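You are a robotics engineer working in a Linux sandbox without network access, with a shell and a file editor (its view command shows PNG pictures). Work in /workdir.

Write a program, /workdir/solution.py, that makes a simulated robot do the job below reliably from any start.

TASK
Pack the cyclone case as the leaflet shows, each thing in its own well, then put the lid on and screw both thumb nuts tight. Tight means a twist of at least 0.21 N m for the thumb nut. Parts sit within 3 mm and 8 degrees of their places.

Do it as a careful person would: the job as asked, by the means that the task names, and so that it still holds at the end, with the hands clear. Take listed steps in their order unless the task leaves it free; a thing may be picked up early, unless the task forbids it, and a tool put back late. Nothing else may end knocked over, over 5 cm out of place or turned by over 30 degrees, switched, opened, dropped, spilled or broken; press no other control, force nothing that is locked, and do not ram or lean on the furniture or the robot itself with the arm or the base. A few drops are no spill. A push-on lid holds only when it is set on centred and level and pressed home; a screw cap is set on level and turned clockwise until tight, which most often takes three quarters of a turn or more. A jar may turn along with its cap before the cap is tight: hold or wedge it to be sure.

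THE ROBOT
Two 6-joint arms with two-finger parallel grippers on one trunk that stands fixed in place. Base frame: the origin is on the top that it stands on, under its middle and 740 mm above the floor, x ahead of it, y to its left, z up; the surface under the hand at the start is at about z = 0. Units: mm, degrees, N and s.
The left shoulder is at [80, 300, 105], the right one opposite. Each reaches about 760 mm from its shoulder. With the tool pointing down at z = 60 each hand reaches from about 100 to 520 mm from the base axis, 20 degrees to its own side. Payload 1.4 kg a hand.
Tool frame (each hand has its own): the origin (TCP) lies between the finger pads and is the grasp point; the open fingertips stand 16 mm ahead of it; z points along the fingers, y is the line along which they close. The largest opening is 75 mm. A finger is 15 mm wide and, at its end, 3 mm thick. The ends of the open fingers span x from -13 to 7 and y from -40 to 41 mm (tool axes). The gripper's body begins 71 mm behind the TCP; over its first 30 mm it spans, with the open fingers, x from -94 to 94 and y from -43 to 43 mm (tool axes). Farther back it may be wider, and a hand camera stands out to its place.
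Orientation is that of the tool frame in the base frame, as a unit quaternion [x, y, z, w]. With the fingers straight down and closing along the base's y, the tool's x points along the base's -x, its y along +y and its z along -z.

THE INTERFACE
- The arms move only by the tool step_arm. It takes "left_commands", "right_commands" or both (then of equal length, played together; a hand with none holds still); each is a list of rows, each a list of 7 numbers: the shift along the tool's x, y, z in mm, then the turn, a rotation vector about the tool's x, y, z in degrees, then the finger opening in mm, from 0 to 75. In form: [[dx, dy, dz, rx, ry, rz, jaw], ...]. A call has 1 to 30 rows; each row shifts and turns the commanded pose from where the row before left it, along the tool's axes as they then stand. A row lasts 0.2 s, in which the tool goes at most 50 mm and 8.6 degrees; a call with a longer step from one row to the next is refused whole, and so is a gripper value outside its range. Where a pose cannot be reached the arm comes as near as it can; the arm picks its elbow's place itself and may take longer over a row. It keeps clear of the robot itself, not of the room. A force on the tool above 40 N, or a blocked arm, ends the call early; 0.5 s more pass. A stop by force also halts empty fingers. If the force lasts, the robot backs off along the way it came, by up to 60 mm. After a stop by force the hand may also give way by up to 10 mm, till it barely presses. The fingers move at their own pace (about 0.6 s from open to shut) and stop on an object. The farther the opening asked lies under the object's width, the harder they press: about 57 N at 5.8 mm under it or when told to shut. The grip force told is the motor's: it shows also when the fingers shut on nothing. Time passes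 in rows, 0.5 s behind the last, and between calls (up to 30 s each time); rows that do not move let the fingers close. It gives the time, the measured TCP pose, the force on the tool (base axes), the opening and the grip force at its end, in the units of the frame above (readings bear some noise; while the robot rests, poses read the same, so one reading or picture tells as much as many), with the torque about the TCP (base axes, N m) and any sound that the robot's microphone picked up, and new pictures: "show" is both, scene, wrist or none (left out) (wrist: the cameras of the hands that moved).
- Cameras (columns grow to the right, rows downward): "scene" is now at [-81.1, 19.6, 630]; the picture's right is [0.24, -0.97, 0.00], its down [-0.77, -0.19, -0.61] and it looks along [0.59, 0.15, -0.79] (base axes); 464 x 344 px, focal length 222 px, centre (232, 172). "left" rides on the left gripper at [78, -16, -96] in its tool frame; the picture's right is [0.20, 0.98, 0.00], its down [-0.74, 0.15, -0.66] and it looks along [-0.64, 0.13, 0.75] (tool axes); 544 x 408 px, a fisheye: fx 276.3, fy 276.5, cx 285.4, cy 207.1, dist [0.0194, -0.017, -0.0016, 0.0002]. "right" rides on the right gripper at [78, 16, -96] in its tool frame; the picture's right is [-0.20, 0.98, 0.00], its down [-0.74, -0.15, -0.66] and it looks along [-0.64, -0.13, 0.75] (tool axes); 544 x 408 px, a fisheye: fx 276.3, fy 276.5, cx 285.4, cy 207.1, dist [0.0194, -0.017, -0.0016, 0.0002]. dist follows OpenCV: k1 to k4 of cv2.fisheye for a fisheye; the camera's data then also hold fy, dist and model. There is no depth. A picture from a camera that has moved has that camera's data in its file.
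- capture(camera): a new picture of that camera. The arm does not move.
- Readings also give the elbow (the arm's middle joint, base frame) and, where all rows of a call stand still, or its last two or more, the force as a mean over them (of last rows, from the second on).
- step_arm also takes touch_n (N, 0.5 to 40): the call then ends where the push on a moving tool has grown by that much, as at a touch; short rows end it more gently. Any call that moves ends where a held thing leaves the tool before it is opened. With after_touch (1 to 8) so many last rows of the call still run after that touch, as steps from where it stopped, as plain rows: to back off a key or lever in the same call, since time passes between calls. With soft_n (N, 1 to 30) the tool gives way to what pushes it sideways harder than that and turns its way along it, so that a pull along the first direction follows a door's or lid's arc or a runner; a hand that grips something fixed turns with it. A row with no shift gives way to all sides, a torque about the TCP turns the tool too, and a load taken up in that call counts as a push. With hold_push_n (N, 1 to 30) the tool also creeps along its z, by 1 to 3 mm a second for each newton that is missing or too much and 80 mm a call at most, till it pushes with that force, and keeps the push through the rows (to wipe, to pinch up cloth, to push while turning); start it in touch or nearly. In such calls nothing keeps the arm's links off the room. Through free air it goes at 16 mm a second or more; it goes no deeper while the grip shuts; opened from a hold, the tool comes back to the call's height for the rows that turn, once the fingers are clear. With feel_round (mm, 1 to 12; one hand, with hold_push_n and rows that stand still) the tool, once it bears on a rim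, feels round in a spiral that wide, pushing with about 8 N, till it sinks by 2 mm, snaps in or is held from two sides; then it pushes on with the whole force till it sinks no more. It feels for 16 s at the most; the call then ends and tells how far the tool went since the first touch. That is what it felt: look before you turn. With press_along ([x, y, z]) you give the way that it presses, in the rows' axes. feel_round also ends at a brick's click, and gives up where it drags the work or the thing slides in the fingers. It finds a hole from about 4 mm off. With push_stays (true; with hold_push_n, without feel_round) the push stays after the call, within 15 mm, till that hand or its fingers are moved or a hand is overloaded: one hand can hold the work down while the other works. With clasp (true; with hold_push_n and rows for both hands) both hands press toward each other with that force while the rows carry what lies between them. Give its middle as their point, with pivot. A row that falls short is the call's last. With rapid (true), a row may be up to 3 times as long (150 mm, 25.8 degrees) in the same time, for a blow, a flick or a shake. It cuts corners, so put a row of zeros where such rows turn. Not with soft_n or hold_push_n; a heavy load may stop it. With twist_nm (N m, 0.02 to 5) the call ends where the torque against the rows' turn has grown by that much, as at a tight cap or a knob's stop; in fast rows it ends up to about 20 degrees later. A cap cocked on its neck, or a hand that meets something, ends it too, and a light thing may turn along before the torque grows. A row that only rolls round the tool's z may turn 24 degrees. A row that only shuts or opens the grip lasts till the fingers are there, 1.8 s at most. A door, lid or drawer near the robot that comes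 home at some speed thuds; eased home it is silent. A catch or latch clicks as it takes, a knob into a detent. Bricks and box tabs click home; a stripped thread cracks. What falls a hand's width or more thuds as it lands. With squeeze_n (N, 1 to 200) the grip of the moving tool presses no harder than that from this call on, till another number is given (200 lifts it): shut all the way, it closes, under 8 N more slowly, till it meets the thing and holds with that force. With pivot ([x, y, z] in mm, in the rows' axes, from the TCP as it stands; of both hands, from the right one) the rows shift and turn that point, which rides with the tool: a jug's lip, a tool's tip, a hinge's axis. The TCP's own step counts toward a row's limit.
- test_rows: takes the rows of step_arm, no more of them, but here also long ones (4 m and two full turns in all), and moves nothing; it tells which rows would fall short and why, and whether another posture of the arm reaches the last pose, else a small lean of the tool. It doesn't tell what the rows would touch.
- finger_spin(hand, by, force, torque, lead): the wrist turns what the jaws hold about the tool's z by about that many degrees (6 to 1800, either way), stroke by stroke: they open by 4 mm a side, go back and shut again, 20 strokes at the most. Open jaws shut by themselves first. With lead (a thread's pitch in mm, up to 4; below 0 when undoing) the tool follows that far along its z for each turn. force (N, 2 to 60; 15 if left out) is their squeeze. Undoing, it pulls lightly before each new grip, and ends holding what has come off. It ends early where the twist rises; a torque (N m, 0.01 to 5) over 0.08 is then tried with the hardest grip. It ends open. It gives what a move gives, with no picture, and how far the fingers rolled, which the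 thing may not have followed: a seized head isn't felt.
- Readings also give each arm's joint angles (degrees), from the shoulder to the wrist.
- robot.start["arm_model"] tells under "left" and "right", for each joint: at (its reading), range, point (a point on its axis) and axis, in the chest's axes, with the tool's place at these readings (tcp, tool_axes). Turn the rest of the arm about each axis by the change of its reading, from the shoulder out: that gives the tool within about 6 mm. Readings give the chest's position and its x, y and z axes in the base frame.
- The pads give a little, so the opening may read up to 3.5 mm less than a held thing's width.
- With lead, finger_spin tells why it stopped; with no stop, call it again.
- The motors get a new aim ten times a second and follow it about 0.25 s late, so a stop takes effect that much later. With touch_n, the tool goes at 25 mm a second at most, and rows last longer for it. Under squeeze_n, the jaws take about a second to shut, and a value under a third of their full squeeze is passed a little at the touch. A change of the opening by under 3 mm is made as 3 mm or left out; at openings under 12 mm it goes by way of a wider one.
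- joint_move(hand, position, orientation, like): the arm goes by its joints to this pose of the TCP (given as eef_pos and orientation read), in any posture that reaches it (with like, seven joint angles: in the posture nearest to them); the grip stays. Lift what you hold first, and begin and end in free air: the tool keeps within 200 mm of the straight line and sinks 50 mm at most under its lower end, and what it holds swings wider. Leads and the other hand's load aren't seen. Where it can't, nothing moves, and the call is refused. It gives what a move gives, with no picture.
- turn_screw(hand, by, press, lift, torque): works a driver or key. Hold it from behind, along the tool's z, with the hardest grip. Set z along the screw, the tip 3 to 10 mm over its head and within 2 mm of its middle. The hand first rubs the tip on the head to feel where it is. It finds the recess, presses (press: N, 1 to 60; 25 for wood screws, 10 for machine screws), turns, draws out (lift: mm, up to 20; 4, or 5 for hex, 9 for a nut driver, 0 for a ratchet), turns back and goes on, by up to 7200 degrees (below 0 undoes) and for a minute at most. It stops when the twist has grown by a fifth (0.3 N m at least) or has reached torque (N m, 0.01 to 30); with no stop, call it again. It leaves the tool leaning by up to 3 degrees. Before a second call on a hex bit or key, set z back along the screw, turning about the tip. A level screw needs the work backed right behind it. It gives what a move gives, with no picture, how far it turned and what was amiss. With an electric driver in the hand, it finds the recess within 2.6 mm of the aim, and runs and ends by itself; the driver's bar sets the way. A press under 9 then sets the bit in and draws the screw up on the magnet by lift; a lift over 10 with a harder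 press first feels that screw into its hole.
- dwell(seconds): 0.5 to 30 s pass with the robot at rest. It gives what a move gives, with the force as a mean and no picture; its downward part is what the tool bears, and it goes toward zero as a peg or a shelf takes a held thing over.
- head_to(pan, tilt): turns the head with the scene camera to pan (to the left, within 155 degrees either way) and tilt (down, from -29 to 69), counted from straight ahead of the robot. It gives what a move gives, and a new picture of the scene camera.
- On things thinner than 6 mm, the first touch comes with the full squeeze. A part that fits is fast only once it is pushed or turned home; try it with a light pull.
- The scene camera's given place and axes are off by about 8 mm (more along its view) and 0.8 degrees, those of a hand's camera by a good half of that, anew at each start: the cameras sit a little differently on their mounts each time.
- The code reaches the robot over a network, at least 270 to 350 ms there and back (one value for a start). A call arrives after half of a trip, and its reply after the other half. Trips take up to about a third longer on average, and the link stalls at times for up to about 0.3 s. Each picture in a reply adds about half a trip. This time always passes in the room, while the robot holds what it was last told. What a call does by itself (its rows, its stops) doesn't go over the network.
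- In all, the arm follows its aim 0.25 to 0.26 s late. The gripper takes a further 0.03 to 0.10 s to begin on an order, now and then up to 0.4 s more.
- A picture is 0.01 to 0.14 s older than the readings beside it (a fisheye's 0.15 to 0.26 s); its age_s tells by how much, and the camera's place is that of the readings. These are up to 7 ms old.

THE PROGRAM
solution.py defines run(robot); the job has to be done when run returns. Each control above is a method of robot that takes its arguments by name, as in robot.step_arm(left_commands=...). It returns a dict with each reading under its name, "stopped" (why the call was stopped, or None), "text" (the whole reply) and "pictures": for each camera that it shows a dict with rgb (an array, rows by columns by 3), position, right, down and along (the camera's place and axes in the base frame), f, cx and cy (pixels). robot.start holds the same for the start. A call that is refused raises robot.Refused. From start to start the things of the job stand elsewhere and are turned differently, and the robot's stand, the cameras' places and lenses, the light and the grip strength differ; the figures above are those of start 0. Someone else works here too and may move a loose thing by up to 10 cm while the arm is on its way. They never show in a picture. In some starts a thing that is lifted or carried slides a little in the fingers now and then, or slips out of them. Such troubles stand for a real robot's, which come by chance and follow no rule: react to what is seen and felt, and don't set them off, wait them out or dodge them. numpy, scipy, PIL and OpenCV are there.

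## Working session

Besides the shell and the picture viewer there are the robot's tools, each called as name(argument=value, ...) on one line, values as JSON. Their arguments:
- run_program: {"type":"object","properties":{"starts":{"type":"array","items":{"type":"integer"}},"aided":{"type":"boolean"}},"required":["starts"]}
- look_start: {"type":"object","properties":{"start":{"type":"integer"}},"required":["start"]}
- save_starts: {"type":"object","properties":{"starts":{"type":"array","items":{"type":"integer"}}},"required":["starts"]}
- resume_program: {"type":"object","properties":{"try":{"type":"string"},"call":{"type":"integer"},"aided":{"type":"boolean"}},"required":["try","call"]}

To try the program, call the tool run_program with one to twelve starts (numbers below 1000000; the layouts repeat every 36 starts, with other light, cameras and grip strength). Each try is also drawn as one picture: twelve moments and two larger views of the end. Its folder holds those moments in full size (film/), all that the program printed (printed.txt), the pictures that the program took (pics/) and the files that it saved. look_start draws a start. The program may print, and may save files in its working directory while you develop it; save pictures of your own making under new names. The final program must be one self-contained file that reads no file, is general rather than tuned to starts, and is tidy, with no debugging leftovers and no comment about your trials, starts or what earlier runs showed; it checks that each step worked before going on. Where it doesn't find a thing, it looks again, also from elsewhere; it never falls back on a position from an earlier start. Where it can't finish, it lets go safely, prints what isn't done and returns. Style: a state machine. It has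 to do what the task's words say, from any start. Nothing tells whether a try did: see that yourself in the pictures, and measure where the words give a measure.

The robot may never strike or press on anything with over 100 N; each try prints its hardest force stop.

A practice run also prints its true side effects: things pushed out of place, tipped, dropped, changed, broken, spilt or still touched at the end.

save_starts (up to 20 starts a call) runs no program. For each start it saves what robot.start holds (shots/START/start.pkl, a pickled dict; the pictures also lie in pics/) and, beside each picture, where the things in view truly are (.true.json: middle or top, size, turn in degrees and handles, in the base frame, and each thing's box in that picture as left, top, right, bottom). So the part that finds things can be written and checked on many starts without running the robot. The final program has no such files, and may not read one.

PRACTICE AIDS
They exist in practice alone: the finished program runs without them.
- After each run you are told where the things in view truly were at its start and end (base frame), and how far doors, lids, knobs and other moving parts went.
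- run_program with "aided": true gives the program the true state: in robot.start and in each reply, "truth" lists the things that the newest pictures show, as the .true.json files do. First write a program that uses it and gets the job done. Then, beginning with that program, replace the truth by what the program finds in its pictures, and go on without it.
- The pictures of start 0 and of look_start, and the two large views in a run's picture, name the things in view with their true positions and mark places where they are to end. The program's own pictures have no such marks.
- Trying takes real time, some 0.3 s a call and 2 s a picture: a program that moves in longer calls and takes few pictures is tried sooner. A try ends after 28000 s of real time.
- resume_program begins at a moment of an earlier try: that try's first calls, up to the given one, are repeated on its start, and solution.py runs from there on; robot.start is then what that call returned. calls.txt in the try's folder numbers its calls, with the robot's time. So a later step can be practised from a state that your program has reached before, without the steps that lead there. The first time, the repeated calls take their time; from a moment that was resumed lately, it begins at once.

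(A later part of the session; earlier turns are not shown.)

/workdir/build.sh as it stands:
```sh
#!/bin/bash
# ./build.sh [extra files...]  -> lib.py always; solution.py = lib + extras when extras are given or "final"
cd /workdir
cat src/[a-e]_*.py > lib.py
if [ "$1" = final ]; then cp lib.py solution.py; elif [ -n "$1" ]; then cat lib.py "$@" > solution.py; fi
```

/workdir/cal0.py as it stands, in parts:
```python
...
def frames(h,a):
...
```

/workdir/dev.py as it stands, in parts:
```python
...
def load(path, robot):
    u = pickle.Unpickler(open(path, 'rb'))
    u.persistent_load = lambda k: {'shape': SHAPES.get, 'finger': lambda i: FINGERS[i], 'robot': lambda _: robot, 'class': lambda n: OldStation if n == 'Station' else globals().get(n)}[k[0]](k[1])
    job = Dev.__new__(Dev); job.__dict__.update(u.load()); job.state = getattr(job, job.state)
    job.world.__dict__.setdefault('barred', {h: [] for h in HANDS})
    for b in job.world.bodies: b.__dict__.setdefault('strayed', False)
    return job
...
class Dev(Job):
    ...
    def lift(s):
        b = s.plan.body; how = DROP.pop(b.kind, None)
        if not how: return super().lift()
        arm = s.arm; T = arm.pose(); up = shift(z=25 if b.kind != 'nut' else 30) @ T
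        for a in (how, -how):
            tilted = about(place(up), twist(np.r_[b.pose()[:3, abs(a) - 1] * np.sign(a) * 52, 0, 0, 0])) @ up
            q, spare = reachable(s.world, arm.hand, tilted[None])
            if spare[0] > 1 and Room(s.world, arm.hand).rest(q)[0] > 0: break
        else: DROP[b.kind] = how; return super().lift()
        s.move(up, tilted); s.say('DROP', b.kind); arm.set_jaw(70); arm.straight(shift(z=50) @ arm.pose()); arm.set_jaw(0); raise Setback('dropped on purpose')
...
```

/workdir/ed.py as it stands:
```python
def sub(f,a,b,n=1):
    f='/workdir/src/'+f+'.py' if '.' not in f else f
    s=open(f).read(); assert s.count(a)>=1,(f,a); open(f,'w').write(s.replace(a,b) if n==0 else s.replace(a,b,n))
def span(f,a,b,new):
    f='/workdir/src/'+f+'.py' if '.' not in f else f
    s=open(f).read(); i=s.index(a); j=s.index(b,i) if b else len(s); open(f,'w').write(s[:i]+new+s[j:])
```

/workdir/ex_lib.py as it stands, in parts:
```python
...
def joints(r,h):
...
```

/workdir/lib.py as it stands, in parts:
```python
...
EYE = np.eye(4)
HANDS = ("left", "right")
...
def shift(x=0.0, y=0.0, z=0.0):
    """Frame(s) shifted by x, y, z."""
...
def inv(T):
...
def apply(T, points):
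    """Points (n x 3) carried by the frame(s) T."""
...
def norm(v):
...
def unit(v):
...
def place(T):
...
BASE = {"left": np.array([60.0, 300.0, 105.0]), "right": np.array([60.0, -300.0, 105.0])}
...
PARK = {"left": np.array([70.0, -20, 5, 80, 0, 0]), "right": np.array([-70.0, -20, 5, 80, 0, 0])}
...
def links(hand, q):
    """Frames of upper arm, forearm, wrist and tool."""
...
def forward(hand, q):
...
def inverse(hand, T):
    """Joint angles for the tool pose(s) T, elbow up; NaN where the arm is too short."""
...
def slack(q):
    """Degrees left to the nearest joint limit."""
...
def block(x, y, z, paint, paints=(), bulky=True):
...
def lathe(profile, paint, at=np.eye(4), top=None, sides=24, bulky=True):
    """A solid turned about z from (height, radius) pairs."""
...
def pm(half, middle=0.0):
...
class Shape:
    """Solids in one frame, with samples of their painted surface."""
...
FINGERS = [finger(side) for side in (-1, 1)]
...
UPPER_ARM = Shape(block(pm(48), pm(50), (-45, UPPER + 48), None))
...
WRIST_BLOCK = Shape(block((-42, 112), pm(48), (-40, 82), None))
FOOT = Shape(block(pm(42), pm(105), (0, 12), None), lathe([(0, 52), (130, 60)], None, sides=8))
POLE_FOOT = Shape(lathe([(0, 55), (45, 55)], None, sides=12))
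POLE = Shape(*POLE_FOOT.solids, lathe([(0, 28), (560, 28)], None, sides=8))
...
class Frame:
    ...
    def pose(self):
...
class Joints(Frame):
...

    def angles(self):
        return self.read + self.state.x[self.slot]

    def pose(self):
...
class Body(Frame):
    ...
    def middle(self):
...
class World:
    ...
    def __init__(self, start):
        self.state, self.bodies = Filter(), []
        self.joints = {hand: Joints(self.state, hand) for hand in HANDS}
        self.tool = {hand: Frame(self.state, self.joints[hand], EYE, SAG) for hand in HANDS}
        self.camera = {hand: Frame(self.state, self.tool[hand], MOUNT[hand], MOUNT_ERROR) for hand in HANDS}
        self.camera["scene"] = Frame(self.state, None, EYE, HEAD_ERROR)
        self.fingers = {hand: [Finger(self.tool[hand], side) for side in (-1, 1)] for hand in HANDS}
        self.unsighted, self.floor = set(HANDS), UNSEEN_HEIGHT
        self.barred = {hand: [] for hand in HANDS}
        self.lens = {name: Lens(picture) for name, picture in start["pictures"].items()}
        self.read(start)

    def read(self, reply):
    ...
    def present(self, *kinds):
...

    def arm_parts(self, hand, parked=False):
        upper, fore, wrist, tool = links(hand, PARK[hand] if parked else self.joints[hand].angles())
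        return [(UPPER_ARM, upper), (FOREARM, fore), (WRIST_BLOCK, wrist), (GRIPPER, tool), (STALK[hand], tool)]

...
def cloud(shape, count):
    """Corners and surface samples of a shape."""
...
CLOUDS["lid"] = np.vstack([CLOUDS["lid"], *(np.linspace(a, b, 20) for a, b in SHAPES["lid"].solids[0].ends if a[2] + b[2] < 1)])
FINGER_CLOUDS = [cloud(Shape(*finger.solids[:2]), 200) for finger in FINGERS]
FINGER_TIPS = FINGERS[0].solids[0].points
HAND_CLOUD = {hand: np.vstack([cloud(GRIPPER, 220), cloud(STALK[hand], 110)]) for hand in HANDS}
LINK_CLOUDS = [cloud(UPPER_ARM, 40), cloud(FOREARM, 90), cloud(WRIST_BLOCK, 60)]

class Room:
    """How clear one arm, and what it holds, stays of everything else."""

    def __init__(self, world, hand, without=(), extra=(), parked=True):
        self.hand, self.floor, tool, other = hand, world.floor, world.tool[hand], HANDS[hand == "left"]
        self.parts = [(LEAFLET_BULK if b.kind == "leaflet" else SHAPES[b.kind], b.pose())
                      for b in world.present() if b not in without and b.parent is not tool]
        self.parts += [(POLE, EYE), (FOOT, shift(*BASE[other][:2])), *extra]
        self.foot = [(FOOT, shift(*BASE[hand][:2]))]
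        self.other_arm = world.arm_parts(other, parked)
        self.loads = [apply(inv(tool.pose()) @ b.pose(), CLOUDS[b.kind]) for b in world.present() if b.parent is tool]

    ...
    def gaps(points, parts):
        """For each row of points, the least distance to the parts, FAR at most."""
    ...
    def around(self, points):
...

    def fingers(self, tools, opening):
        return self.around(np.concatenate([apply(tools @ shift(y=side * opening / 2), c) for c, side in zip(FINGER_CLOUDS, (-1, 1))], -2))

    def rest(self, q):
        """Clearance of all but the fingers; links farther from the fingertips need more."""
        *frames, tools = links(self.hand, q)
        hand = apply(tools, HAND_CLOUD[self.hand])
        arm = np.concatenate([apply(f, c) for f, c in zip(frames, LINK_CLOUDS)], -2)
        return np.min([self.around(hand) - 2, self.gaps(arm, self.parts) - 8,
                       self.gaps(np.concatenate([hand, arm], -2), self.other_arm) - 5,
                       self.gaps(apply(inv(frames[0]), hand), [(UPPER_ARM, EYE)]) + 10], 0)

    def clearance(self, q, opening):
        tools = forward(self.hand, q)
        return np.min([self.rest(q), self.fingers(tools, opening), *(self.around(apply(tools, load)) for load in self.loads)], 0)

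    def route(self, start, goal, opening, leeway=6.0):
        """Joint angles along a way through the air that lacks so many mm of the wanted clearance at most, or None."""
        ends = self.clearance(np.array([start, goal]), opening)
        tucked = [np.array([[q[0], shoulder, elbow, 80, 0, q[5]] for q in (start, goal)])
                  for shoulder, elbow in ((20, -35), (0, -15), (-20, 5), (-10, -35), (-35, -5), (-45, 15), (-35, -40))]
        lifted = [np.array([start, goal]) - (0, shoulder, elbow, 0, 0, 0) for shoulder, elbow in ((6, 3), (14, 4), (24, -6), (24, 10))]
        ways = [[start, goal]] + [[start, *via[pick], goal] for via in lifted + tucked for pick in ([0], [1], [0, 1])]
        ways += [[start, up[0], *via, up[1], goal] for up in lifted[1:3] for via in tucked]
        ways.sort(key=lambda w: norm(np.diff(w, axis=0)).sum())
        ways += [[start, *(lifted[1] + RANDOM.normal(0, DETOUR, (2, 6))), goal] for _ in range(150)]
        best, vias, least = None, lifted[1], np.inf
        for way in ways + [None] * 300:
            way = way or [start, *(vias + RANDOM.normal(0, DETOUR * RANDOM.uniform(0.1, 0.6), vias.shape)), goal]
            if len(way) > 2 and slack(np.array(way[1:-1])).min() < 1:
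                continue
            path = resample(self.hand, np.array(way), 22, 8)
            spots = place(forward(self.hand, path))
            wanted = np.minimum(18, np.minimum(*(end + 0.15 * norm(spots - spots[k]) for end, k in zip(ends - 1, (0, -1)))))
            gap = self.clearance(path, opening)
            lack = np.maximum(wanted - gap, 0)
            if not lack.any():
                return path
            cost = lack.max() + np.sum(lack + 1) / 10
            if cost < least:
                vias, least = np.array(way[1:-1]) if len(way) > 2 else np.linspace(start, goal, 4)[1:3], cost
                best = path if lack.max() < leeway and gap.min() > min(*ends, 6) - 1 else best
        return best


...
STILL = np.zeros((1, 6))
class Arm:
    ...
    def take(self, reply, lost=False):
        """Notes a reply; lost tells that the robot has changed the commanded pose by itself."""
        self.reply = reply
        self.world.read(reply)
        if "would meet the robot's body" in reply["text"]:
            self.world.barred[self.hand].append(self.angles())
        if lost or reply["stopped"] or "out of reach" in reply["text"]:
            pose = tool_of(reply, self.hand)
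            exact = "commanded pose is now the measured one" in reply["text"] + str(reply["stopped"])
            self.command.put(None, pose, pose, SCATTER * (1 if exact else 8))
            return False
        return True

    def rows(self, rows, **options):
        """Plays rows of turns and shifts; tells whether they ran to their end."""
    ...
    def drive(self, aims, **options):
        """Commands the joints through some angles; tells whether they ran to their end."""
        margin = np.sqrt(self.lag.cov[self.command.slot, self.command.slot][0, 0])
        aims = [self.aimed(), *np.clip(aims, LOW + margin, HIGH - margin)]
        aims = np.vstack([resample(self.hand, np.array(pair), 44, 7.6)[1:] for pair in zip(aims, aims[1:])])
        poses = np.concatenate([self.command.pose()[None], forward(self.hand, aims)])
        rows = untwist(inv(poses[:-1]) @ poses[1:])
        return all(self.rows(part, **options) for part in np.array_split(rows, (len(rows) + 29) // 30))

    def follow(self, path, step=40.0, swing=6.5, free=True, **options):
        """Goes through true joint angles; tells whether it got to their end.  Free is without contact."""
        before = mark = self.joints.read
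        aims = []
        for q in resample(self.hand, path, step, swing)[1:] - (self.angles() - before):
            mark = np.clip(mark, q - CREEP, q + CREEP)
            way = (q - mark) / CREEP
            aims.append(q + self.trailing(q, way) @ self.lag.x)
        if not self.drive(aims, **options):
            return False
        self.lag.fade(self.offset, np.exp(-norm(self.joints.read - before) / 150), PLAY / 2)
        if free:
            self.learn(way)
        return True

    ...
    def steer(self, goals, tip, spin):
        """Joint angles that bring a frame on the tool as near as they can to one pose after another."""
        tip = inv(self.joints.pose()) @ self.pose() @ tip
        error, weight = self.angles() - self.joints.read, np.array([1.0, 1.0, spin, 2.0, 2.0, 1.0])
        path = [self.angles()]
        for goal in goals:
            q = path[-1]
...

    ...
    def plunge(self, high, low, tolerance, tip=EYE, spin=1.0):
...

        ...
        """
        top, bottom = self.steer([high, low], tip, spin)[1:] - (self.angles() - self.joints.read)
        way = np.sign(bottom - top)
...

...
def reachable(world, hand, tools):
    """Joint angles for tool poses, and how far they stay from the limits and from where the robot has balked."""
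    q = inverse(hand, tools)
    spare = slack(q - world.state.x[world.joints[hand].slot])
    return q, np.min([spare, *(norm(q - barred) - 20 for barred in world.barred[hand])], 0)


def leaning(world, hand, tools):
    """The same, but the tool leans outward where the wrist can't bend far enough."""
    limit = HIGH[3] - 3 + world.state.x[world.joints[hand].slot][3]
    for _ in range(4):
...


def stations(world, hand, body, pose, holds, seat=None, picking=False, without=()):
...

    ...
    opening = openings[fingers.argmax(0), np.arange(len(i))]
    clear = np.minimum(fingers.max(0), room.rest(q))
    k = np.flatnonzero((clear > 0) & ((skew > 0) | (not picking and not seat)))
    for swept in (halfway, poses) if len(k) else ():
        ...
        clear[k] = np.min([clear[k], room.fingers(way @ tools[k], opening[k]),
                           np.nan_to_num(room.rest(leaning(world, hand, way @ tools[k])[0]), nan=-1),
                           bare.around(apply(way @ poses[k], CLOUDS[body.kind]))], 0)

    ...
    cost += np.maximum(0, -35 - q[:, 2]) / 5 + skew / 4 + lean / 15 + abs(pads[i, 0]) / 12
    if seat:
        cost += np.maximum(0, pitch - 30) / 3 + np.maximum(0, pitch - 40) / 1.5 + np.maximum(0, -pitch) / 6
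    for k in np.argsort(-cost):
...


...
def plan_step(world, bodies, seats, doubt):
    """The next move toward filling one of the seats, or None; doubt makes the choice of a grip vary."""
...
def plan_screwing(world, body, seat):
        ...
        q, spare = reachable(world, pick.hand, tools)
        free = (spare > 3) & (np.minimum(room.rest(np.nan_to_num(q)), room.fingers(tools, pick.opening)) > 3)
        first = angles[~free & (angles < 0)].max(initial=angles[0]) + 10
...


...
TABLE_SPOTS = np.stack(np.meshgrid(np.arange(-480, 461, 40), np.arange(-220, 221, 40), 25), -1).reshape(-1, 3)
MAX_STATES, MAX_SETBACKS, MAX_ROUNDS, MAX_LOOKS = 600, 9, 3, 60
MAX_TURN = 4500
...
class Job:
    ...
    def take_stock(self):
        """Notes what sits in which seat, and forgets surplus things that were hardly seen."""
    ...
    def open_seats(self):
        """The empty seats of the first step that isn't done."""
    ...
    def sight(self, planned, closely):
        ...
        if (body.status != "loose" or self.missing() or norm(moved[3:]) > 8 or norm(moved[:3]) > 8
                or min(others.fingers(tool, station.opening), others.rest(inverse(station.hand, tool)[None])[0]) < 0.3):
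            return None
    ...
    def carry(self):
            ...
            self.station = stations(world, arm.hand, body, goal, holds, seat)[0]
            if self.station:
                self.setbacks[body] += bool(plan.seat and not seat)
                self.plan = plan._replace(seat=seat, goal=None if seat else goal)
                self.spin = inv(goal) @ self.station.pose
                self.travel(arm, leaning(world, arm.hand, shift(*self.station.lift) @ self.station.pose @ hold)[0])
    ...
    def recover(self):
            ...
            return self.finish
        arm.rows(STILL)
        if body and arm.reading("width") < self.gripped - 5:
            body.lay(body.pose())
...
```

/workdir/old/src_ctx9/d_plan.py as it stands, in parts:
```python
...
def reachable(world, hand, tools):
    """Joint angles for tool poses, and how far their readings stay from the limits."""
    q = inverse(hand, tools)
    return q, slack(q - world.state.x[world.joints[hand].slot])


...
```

View /workdir/v/o.png

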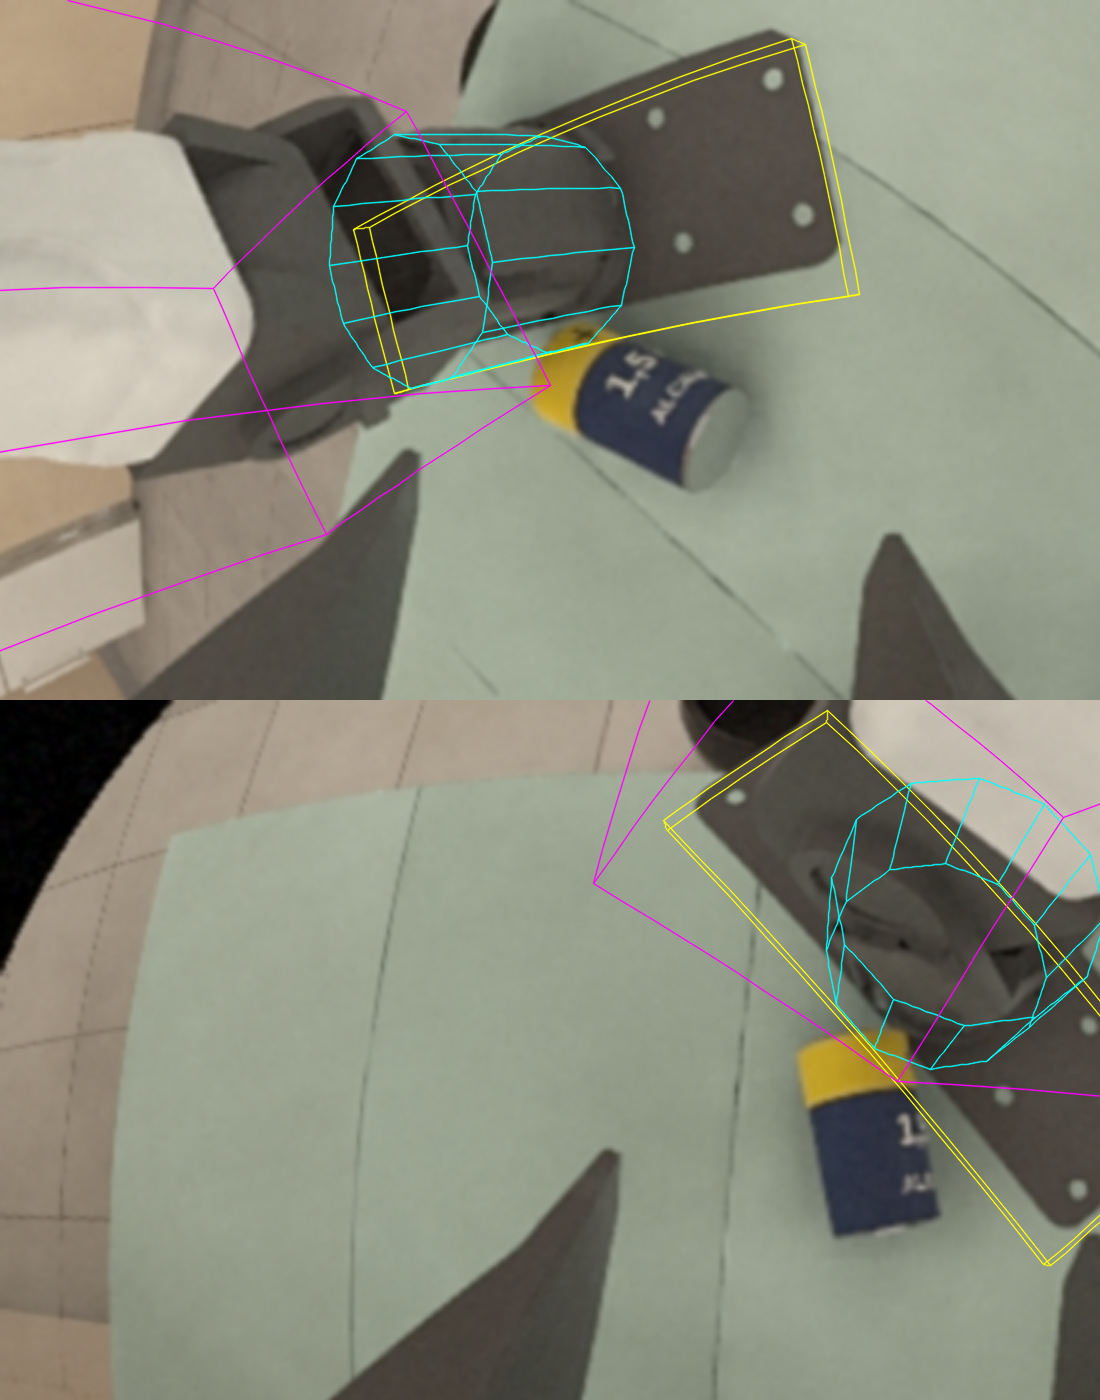

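```bash
cd /workdir && python - <<'E'
from ed import *
sub('b_zkit','lathe([(0, 52), (130, 60)], None, sides=8))\n','lathe([(0, 46), (75, 46)], None, sides=12))\nKEEP_OUT = Shape(block(pm(50), pm(115), (0, 67), None))\n')
sub('c_vision','''    def arm_parts(self, hand, parked=False):
        upper, fore, wrist, tool = links(hand, PARK[hand] if parked else self.joints[hand].angles())
''','''    def arm_parts(self, hand, q=None):
        upper, fore, wrist, tool = links(hand, self.joints[hand].angles() if q is None else q)
''')
sub('c_vision','''    def angles(self):
        return self.read + self.state.x[self.slot]
''','''    def error(self):
        return self.state.x[self.slot]

    def angles(self):
        return self.read + self.error()
''')
sub('c_vision','self.barred = {hand: [] for hand in HANDS}','self.balks, self.failures = ({hand: [] for hand in HANDS} for _ in range(2))')
sub('d_move','''FINGER_CLOUDS = [cloud(Shape(*finger.solids[:2]), 200) for finger in FINGERS]
''','''FINGER_CLOUDS = [cloud(Shape(*finger.solids[:2], block((-56, 8), (0, 12 * side), (-54, -30), None)), 220)
                 for finger, side in zip(FINGERS, (-1, 1))]
''')
sub('d_move','''        self.other_arm = world.arm_parts(other, parked)
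''','''        q = PARK[other] if parked else world.joints[other].angles()
        self.other_arm, self.other_read = world.arm_parts(other, q), world.arm_parts(other, q - world.joints[other].error())
        self.error, self.balks = world.joints[hand].error(), world.balks[hand]
''')
span('d_move','    def fingers(self, tools, opening):','    def route(','''    def fingers(self, tools, opening):
        return self.around(finger_clouds(tools, opening))

    def clouds(self, q, opening):
        """The upper arm's frame, and points on the fingers, the hand and the arm."""
        *frames, tools = links(self.hand, q)
        return (frames[0], finger_clouds(tools, opening), apply(tools, HAND_CLOUD[self.hand]),
                np.concatenate([apply(f, c) for f, c in zip(frames, LINK_CLOUDS)], -2))

    def selves(self, upper, hand, arm, other_arm):
        """Gaps from the hand to its own upper arm, and from hand and arm to the other arm."""
        return self.gaps(apply(inv(upper), hand), [(UPPER_ARM, EYE)]), self.gaps(np.concatenate([hand, arm], -2), other_arm)

    def leave(self, q, opening):
        """How far the arm stays from where the robot refuses to go, which it judges by its readings."""
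        upper, *hand, arm = self.clouds(q - self.error, opening)
        hand = np.concatenate(hand, -2)
        own, other = self.selves(upper, hand, arm, self.other_read)
        bases = self.gaps(hand, [(KEEP_OUT, shift(*base[:2])) for base in BASE.values()])
        return np.min([own + 7, other, bases, *(norm(q - balk) for balk in self.balks)], 0)

    def rest(self, q, opening):
        """Clearance of all but the fingers from the things, and of all from the robot; links far from the fingertips need more."""
        upper, fingers, hand, arm = self.clouds(q, opening)
        own, other = self.selves(upper, np.concatenate([fingers, hand], -2), arm, self.other_arm)
        return np.min([self.around(hand) - 2, self.gaps(arm, self.parts) - 8, own + 10, other - 2, self.leave(q, opening)], 0)

    def clearance(self, q, opening):
        tools = forward(self.hand, q)
        return np.min([self.rest(q, opening), self.fingers(tools, opening), *(self.around(apply(tools, load)) for load in self.loads)], 0)

''')
sub('d_move','''

class Room:''','''

def finger_clouds(tools, opening):
    return np.concatenate([apply(tools @ shift(y=side * opening / 2), c) for c, side in zip(FINGER_CLOUDS, (-1, 1))], -2)


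class Room:''')
sub('d_move','''        if "would meet the robot's body" in reply["text"]:
            self.world.barred[self.hand].append(self.angles())
''','')
sub('d_move','''        return all(self.rows(part, **options) for part in np.array_split(rows, (len(rows) + 29) // 30))
''','''        ran = all(self.rows(part, **options) for part in np.array_split(rows, (len(rows) + 29) // 30))
        if "would meet" in self.reply["text"]:
            ahead = aims[min(norm(aims - self.joints.read).argmin() + 1, len(aims) - 1)]
            self.world.balks[self.hand].append(self.angles() + 5 * unit(ahead - self.joints.read))
        return ran
''')
sub('d_move','error, weight = self.angles() - self.joints.read, np.array','error, weight = self.joints.error(), np.array')
sub('d_move','[1:] - (self.angles() - before):','[1:] - self.joints.error():')
sub('d_move','[1:] - (self.angles() - self.joints.read)','[1:] - self.joints.error()')
sub('d_plan','''    """Joint angles for tool poses, and how far they stay from the limits and from where the robot has balked."""
    q = inverse(hand, tools)
    spare = slack(q - world.state.x[world.joints[hand].slot])
    return q, np.min([spare, *(norm(q - barred) - 20 for barred in world.barred[hand])], 0)
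''','''    """Joint angles for tool poses, and how far their readings stay from the limits."""
    q = inverse(hand, tools)
    return q, slack(q - world.joints[hand].error())
''')
sub('d_plan','world.state.x[world.joints[hand].slot][3]','world.joints[hand].error()[3]')
sub('d_plan','''    clear = np.minimum(fingers.max(0), room.rest(q))
''','''    clear = np.minimum(fingers.max(0), room.rest(q, opening))
    k = np.flatnonzero((clear > 0) & (np.min([norm(place(tools) - base) for base in BASE.values()], 0) < 300))
    for way in (Z * rise[k, None], lift[k]) if len(k) else ():
        clear[k] = np.minimum(clear[k], room.leave(leaning(world, hand, shift(*way.T) @ tools[k])[0], opening[k]))
''')
sub('d_plan','np.nan_to_num(room.rest(leaning(world, hand, way @ tools[k])[0]), nan=-1)','np.nan_to_num(room.rest(leaning(world, hand, way @ tools[k])[0], opening[k]), nan=-1)')
sub('d_plan','''    if seat:
        cost += np.maximum(0, pitch - 30)''','''    cost += 12 * sum(norm(q - failure) < 20 for failure in world.failures[hand])
    if seat:
        cost += np.maximum(0, pitch - 30)''')
sub('d_plan','room.rest(np.nan_to_num(q)),','room.rest(np.nan_to_num(q), pick.opening),')
sub('e_job','others.rest(inverse(station.hand, tool)[None])[0])','others.rest(inverse(station.hand, tool)[None], station.opening)[0])')
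sub('e_job','''        arm.rows(STILL)
        if body and arm.reading''','''        if self.station:
            self.world.failures[self.station.hand].append(inverse(self.station.hand, self.station.pose @ self.station.hold))
        arm.rows(STILL)
        if body and arm.reading''')
sub('e_job','MAX_STATES, MAX_SETBACKS, MAX_ROUNDS, MAX_LOOKS = 600, 9, 3, 60','MAX_STATES, MAX_SETBACKS, MAX_ROUNDS, MAX_LOOKS = 900, 14, 3, 60')
sub('dev.py',"job.world.__dict__.setdefault('barred', {h: [] for h in HANDS})","[job.world.__dict__.setdefault(a, {h: [] for h in HANDS}) for a in ('balks', 'failures')]")
sub('dev.py','.rest(q)[0]','.rest(q, 55)[0]')
E
./build.sh; cat > tq.py <<'E'
import sys;sys.argv=['x'];exec(open('rp.py').read())
for ck in ('032_start31/ck_0025_choose','032_start42/ck_0122_choose','032_start38/ck_0202_choose','032_start38/ck_0326_choose','031_start25/ck_0051_choose'):
    job=load('runs/'+ck+'.pkl',None);t=time.time();job.take_stock();seats=job.open_seats()
    p=plan_step(job.world,[b for b in job.world.present(*(s.kind for s in seats)) if b.status=='loose'],seats,Counter())
    print(ck,'%.0fs'%(time.time()-t),p and (p.body.kind,p.body.middle(),p.cost,p.pick.hand,inverse(p.pick.hand,p.pick.pose@p.pick.hold).round(0),p.seat or place(p.goal)))
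job=load('runs/032_start31/ck_0039_carry.pkl',None);w=job.world;r=Room(w,'left',parked=False);p=r.route(job.arm.angles(),np.array([-30,20,-10,80,0,0.]),32,13);print(p[:5],r.clearance(p,32))
E
python tq.py
```

```text
032_start31/ck_0025_choose 8s ('battery', array([195.97, 154.11,  29.39]), np.float64(5.453580472195339), 'left', array([-44.,  -4.,  35.,  59.,  -0., -15.]), Seat(kind='battery', x=-112, y=71, z=12.0, mouth=40.0))
032_start42/ck_0122_choose 0s None
032_start38/ck_0202_choose 2s ('flask', array([ 85.61, -50.64,  13.98]), np.float64(52.65905476139561), 'right', array([82.,  6., 32., 52.,  0., 16.]), array([  51.85, -116.25,   13.94]))
032_start38/ck_0326_choose 2s ('flask', array([  80.97, -100.38,   13.95]), np.float64(55.36104800543643), 'right', array([  96.,  -16.,   52.,   54.,    0., -114.]), array([183.75, 151.85,  13.94]))
031_start25/ck_0051_choose 3s ('battery', array([ 179.31, -176.55,   29.46]), np.float64(7.436744031930031), 'right', array([ 46., -25.,  49.,  55., -10.,  39.]), Seat(kind='battery', x=20, y=71, z=12.0, mouth=40.0))
[[-80.2   45.86 -50.76  92.39  -0.63 -88.2 ]
 [-77.7   43.87 -48.93  91.77  -0.6  -83.81]
 [-75.2   41.89 -47.1   91.15  -0.57 -79.42]
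 [-72.68  39.89 -45.26  90.53  -0.54 -75.  ]
 [-70.16  37.89 -43.41  89.91  -0.51 -70.56]] [-12.86   5.48  13.51  21.55  22.    22.    22.    22.    22.    22.    22.    22.    22.    22.    22.    22.    22.    22.    22.    22.    22.    22.    22.    22.  ]
```

```bash
cd /workdir; ls; wc -l src/*.py; cat build.sh; cat x11.py
```

```text
__pycache__
ba0.pkl
ba0.py
ba1.py
build.sh
cal0.py
cal1.py
col.py
col2.py
col3.py
col_018.pkl
col_025_start10.pkl
col_025_start3.pkl
col_025_start4.pkl
col_025_start5.pkl
col_025_start6.pkl
col_025_start7.pkl
col_025_start8.pkl
col_025_start9.pkl
colours.pkl
conv.py
crops.py
crops0.py
dev.py
droop.pkl
droop.py
droop2.py
dv.py
e.py
e1.py
ed.py
ex1.py
ex_lib.py
fake.py
fitlid.py
fitnut.py
fitp.py
fl.py
kin0.py
lag.py
lag2.py
layouts.py
lib.py
lo.py
near.py
noise.py
old
params.pkl
pas.py
pb.py
pb2.pkl
pb2.py
pb3.py
pics
replay.py
rp.py
rr.py
runs
shots
solution.py
spy.py
src
st.py
st2.py
st3.py
start0
t.py
t1.py
t31.py
tbody.py
tbody2.py
tdet.py
tdet2.py
tfall.py
tgood.py
tplan.py
tq.py
track.pkl
train.py
tscene.py
v
vis0.py
vv.py
x1.py
x10.py
x11.py
x12.py
x13.py
x2.py
x3.py
x4.py
x5.py
x6.py
x7.py
x8.py
x9.py
   162 src/a_geom.py
    28 src/b_colours.py
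   135 src/b_model.py
   131 src/b_zkit.py
   728 src/c_vision.py
   300 src/d_move.py
   220 src/d_plan.py
   540 src/e_job.py
  2244 total
#!/bin/bash
# ./build.sh [extra files...]  -> lib.py always; solution.py = lib + extras when extras are given or "final"
cd /workdir
cat src/[a-e]_*.py > lib.py
if [ "$1" = final ]; then cp lib.py solution.py; elif [ -n "$1" ]; then cat lib.py "$@" > solution.py; fi
STOP_AT=lambda j: j.robot.n>1500 or sum(j.setbacks.values())>26
```

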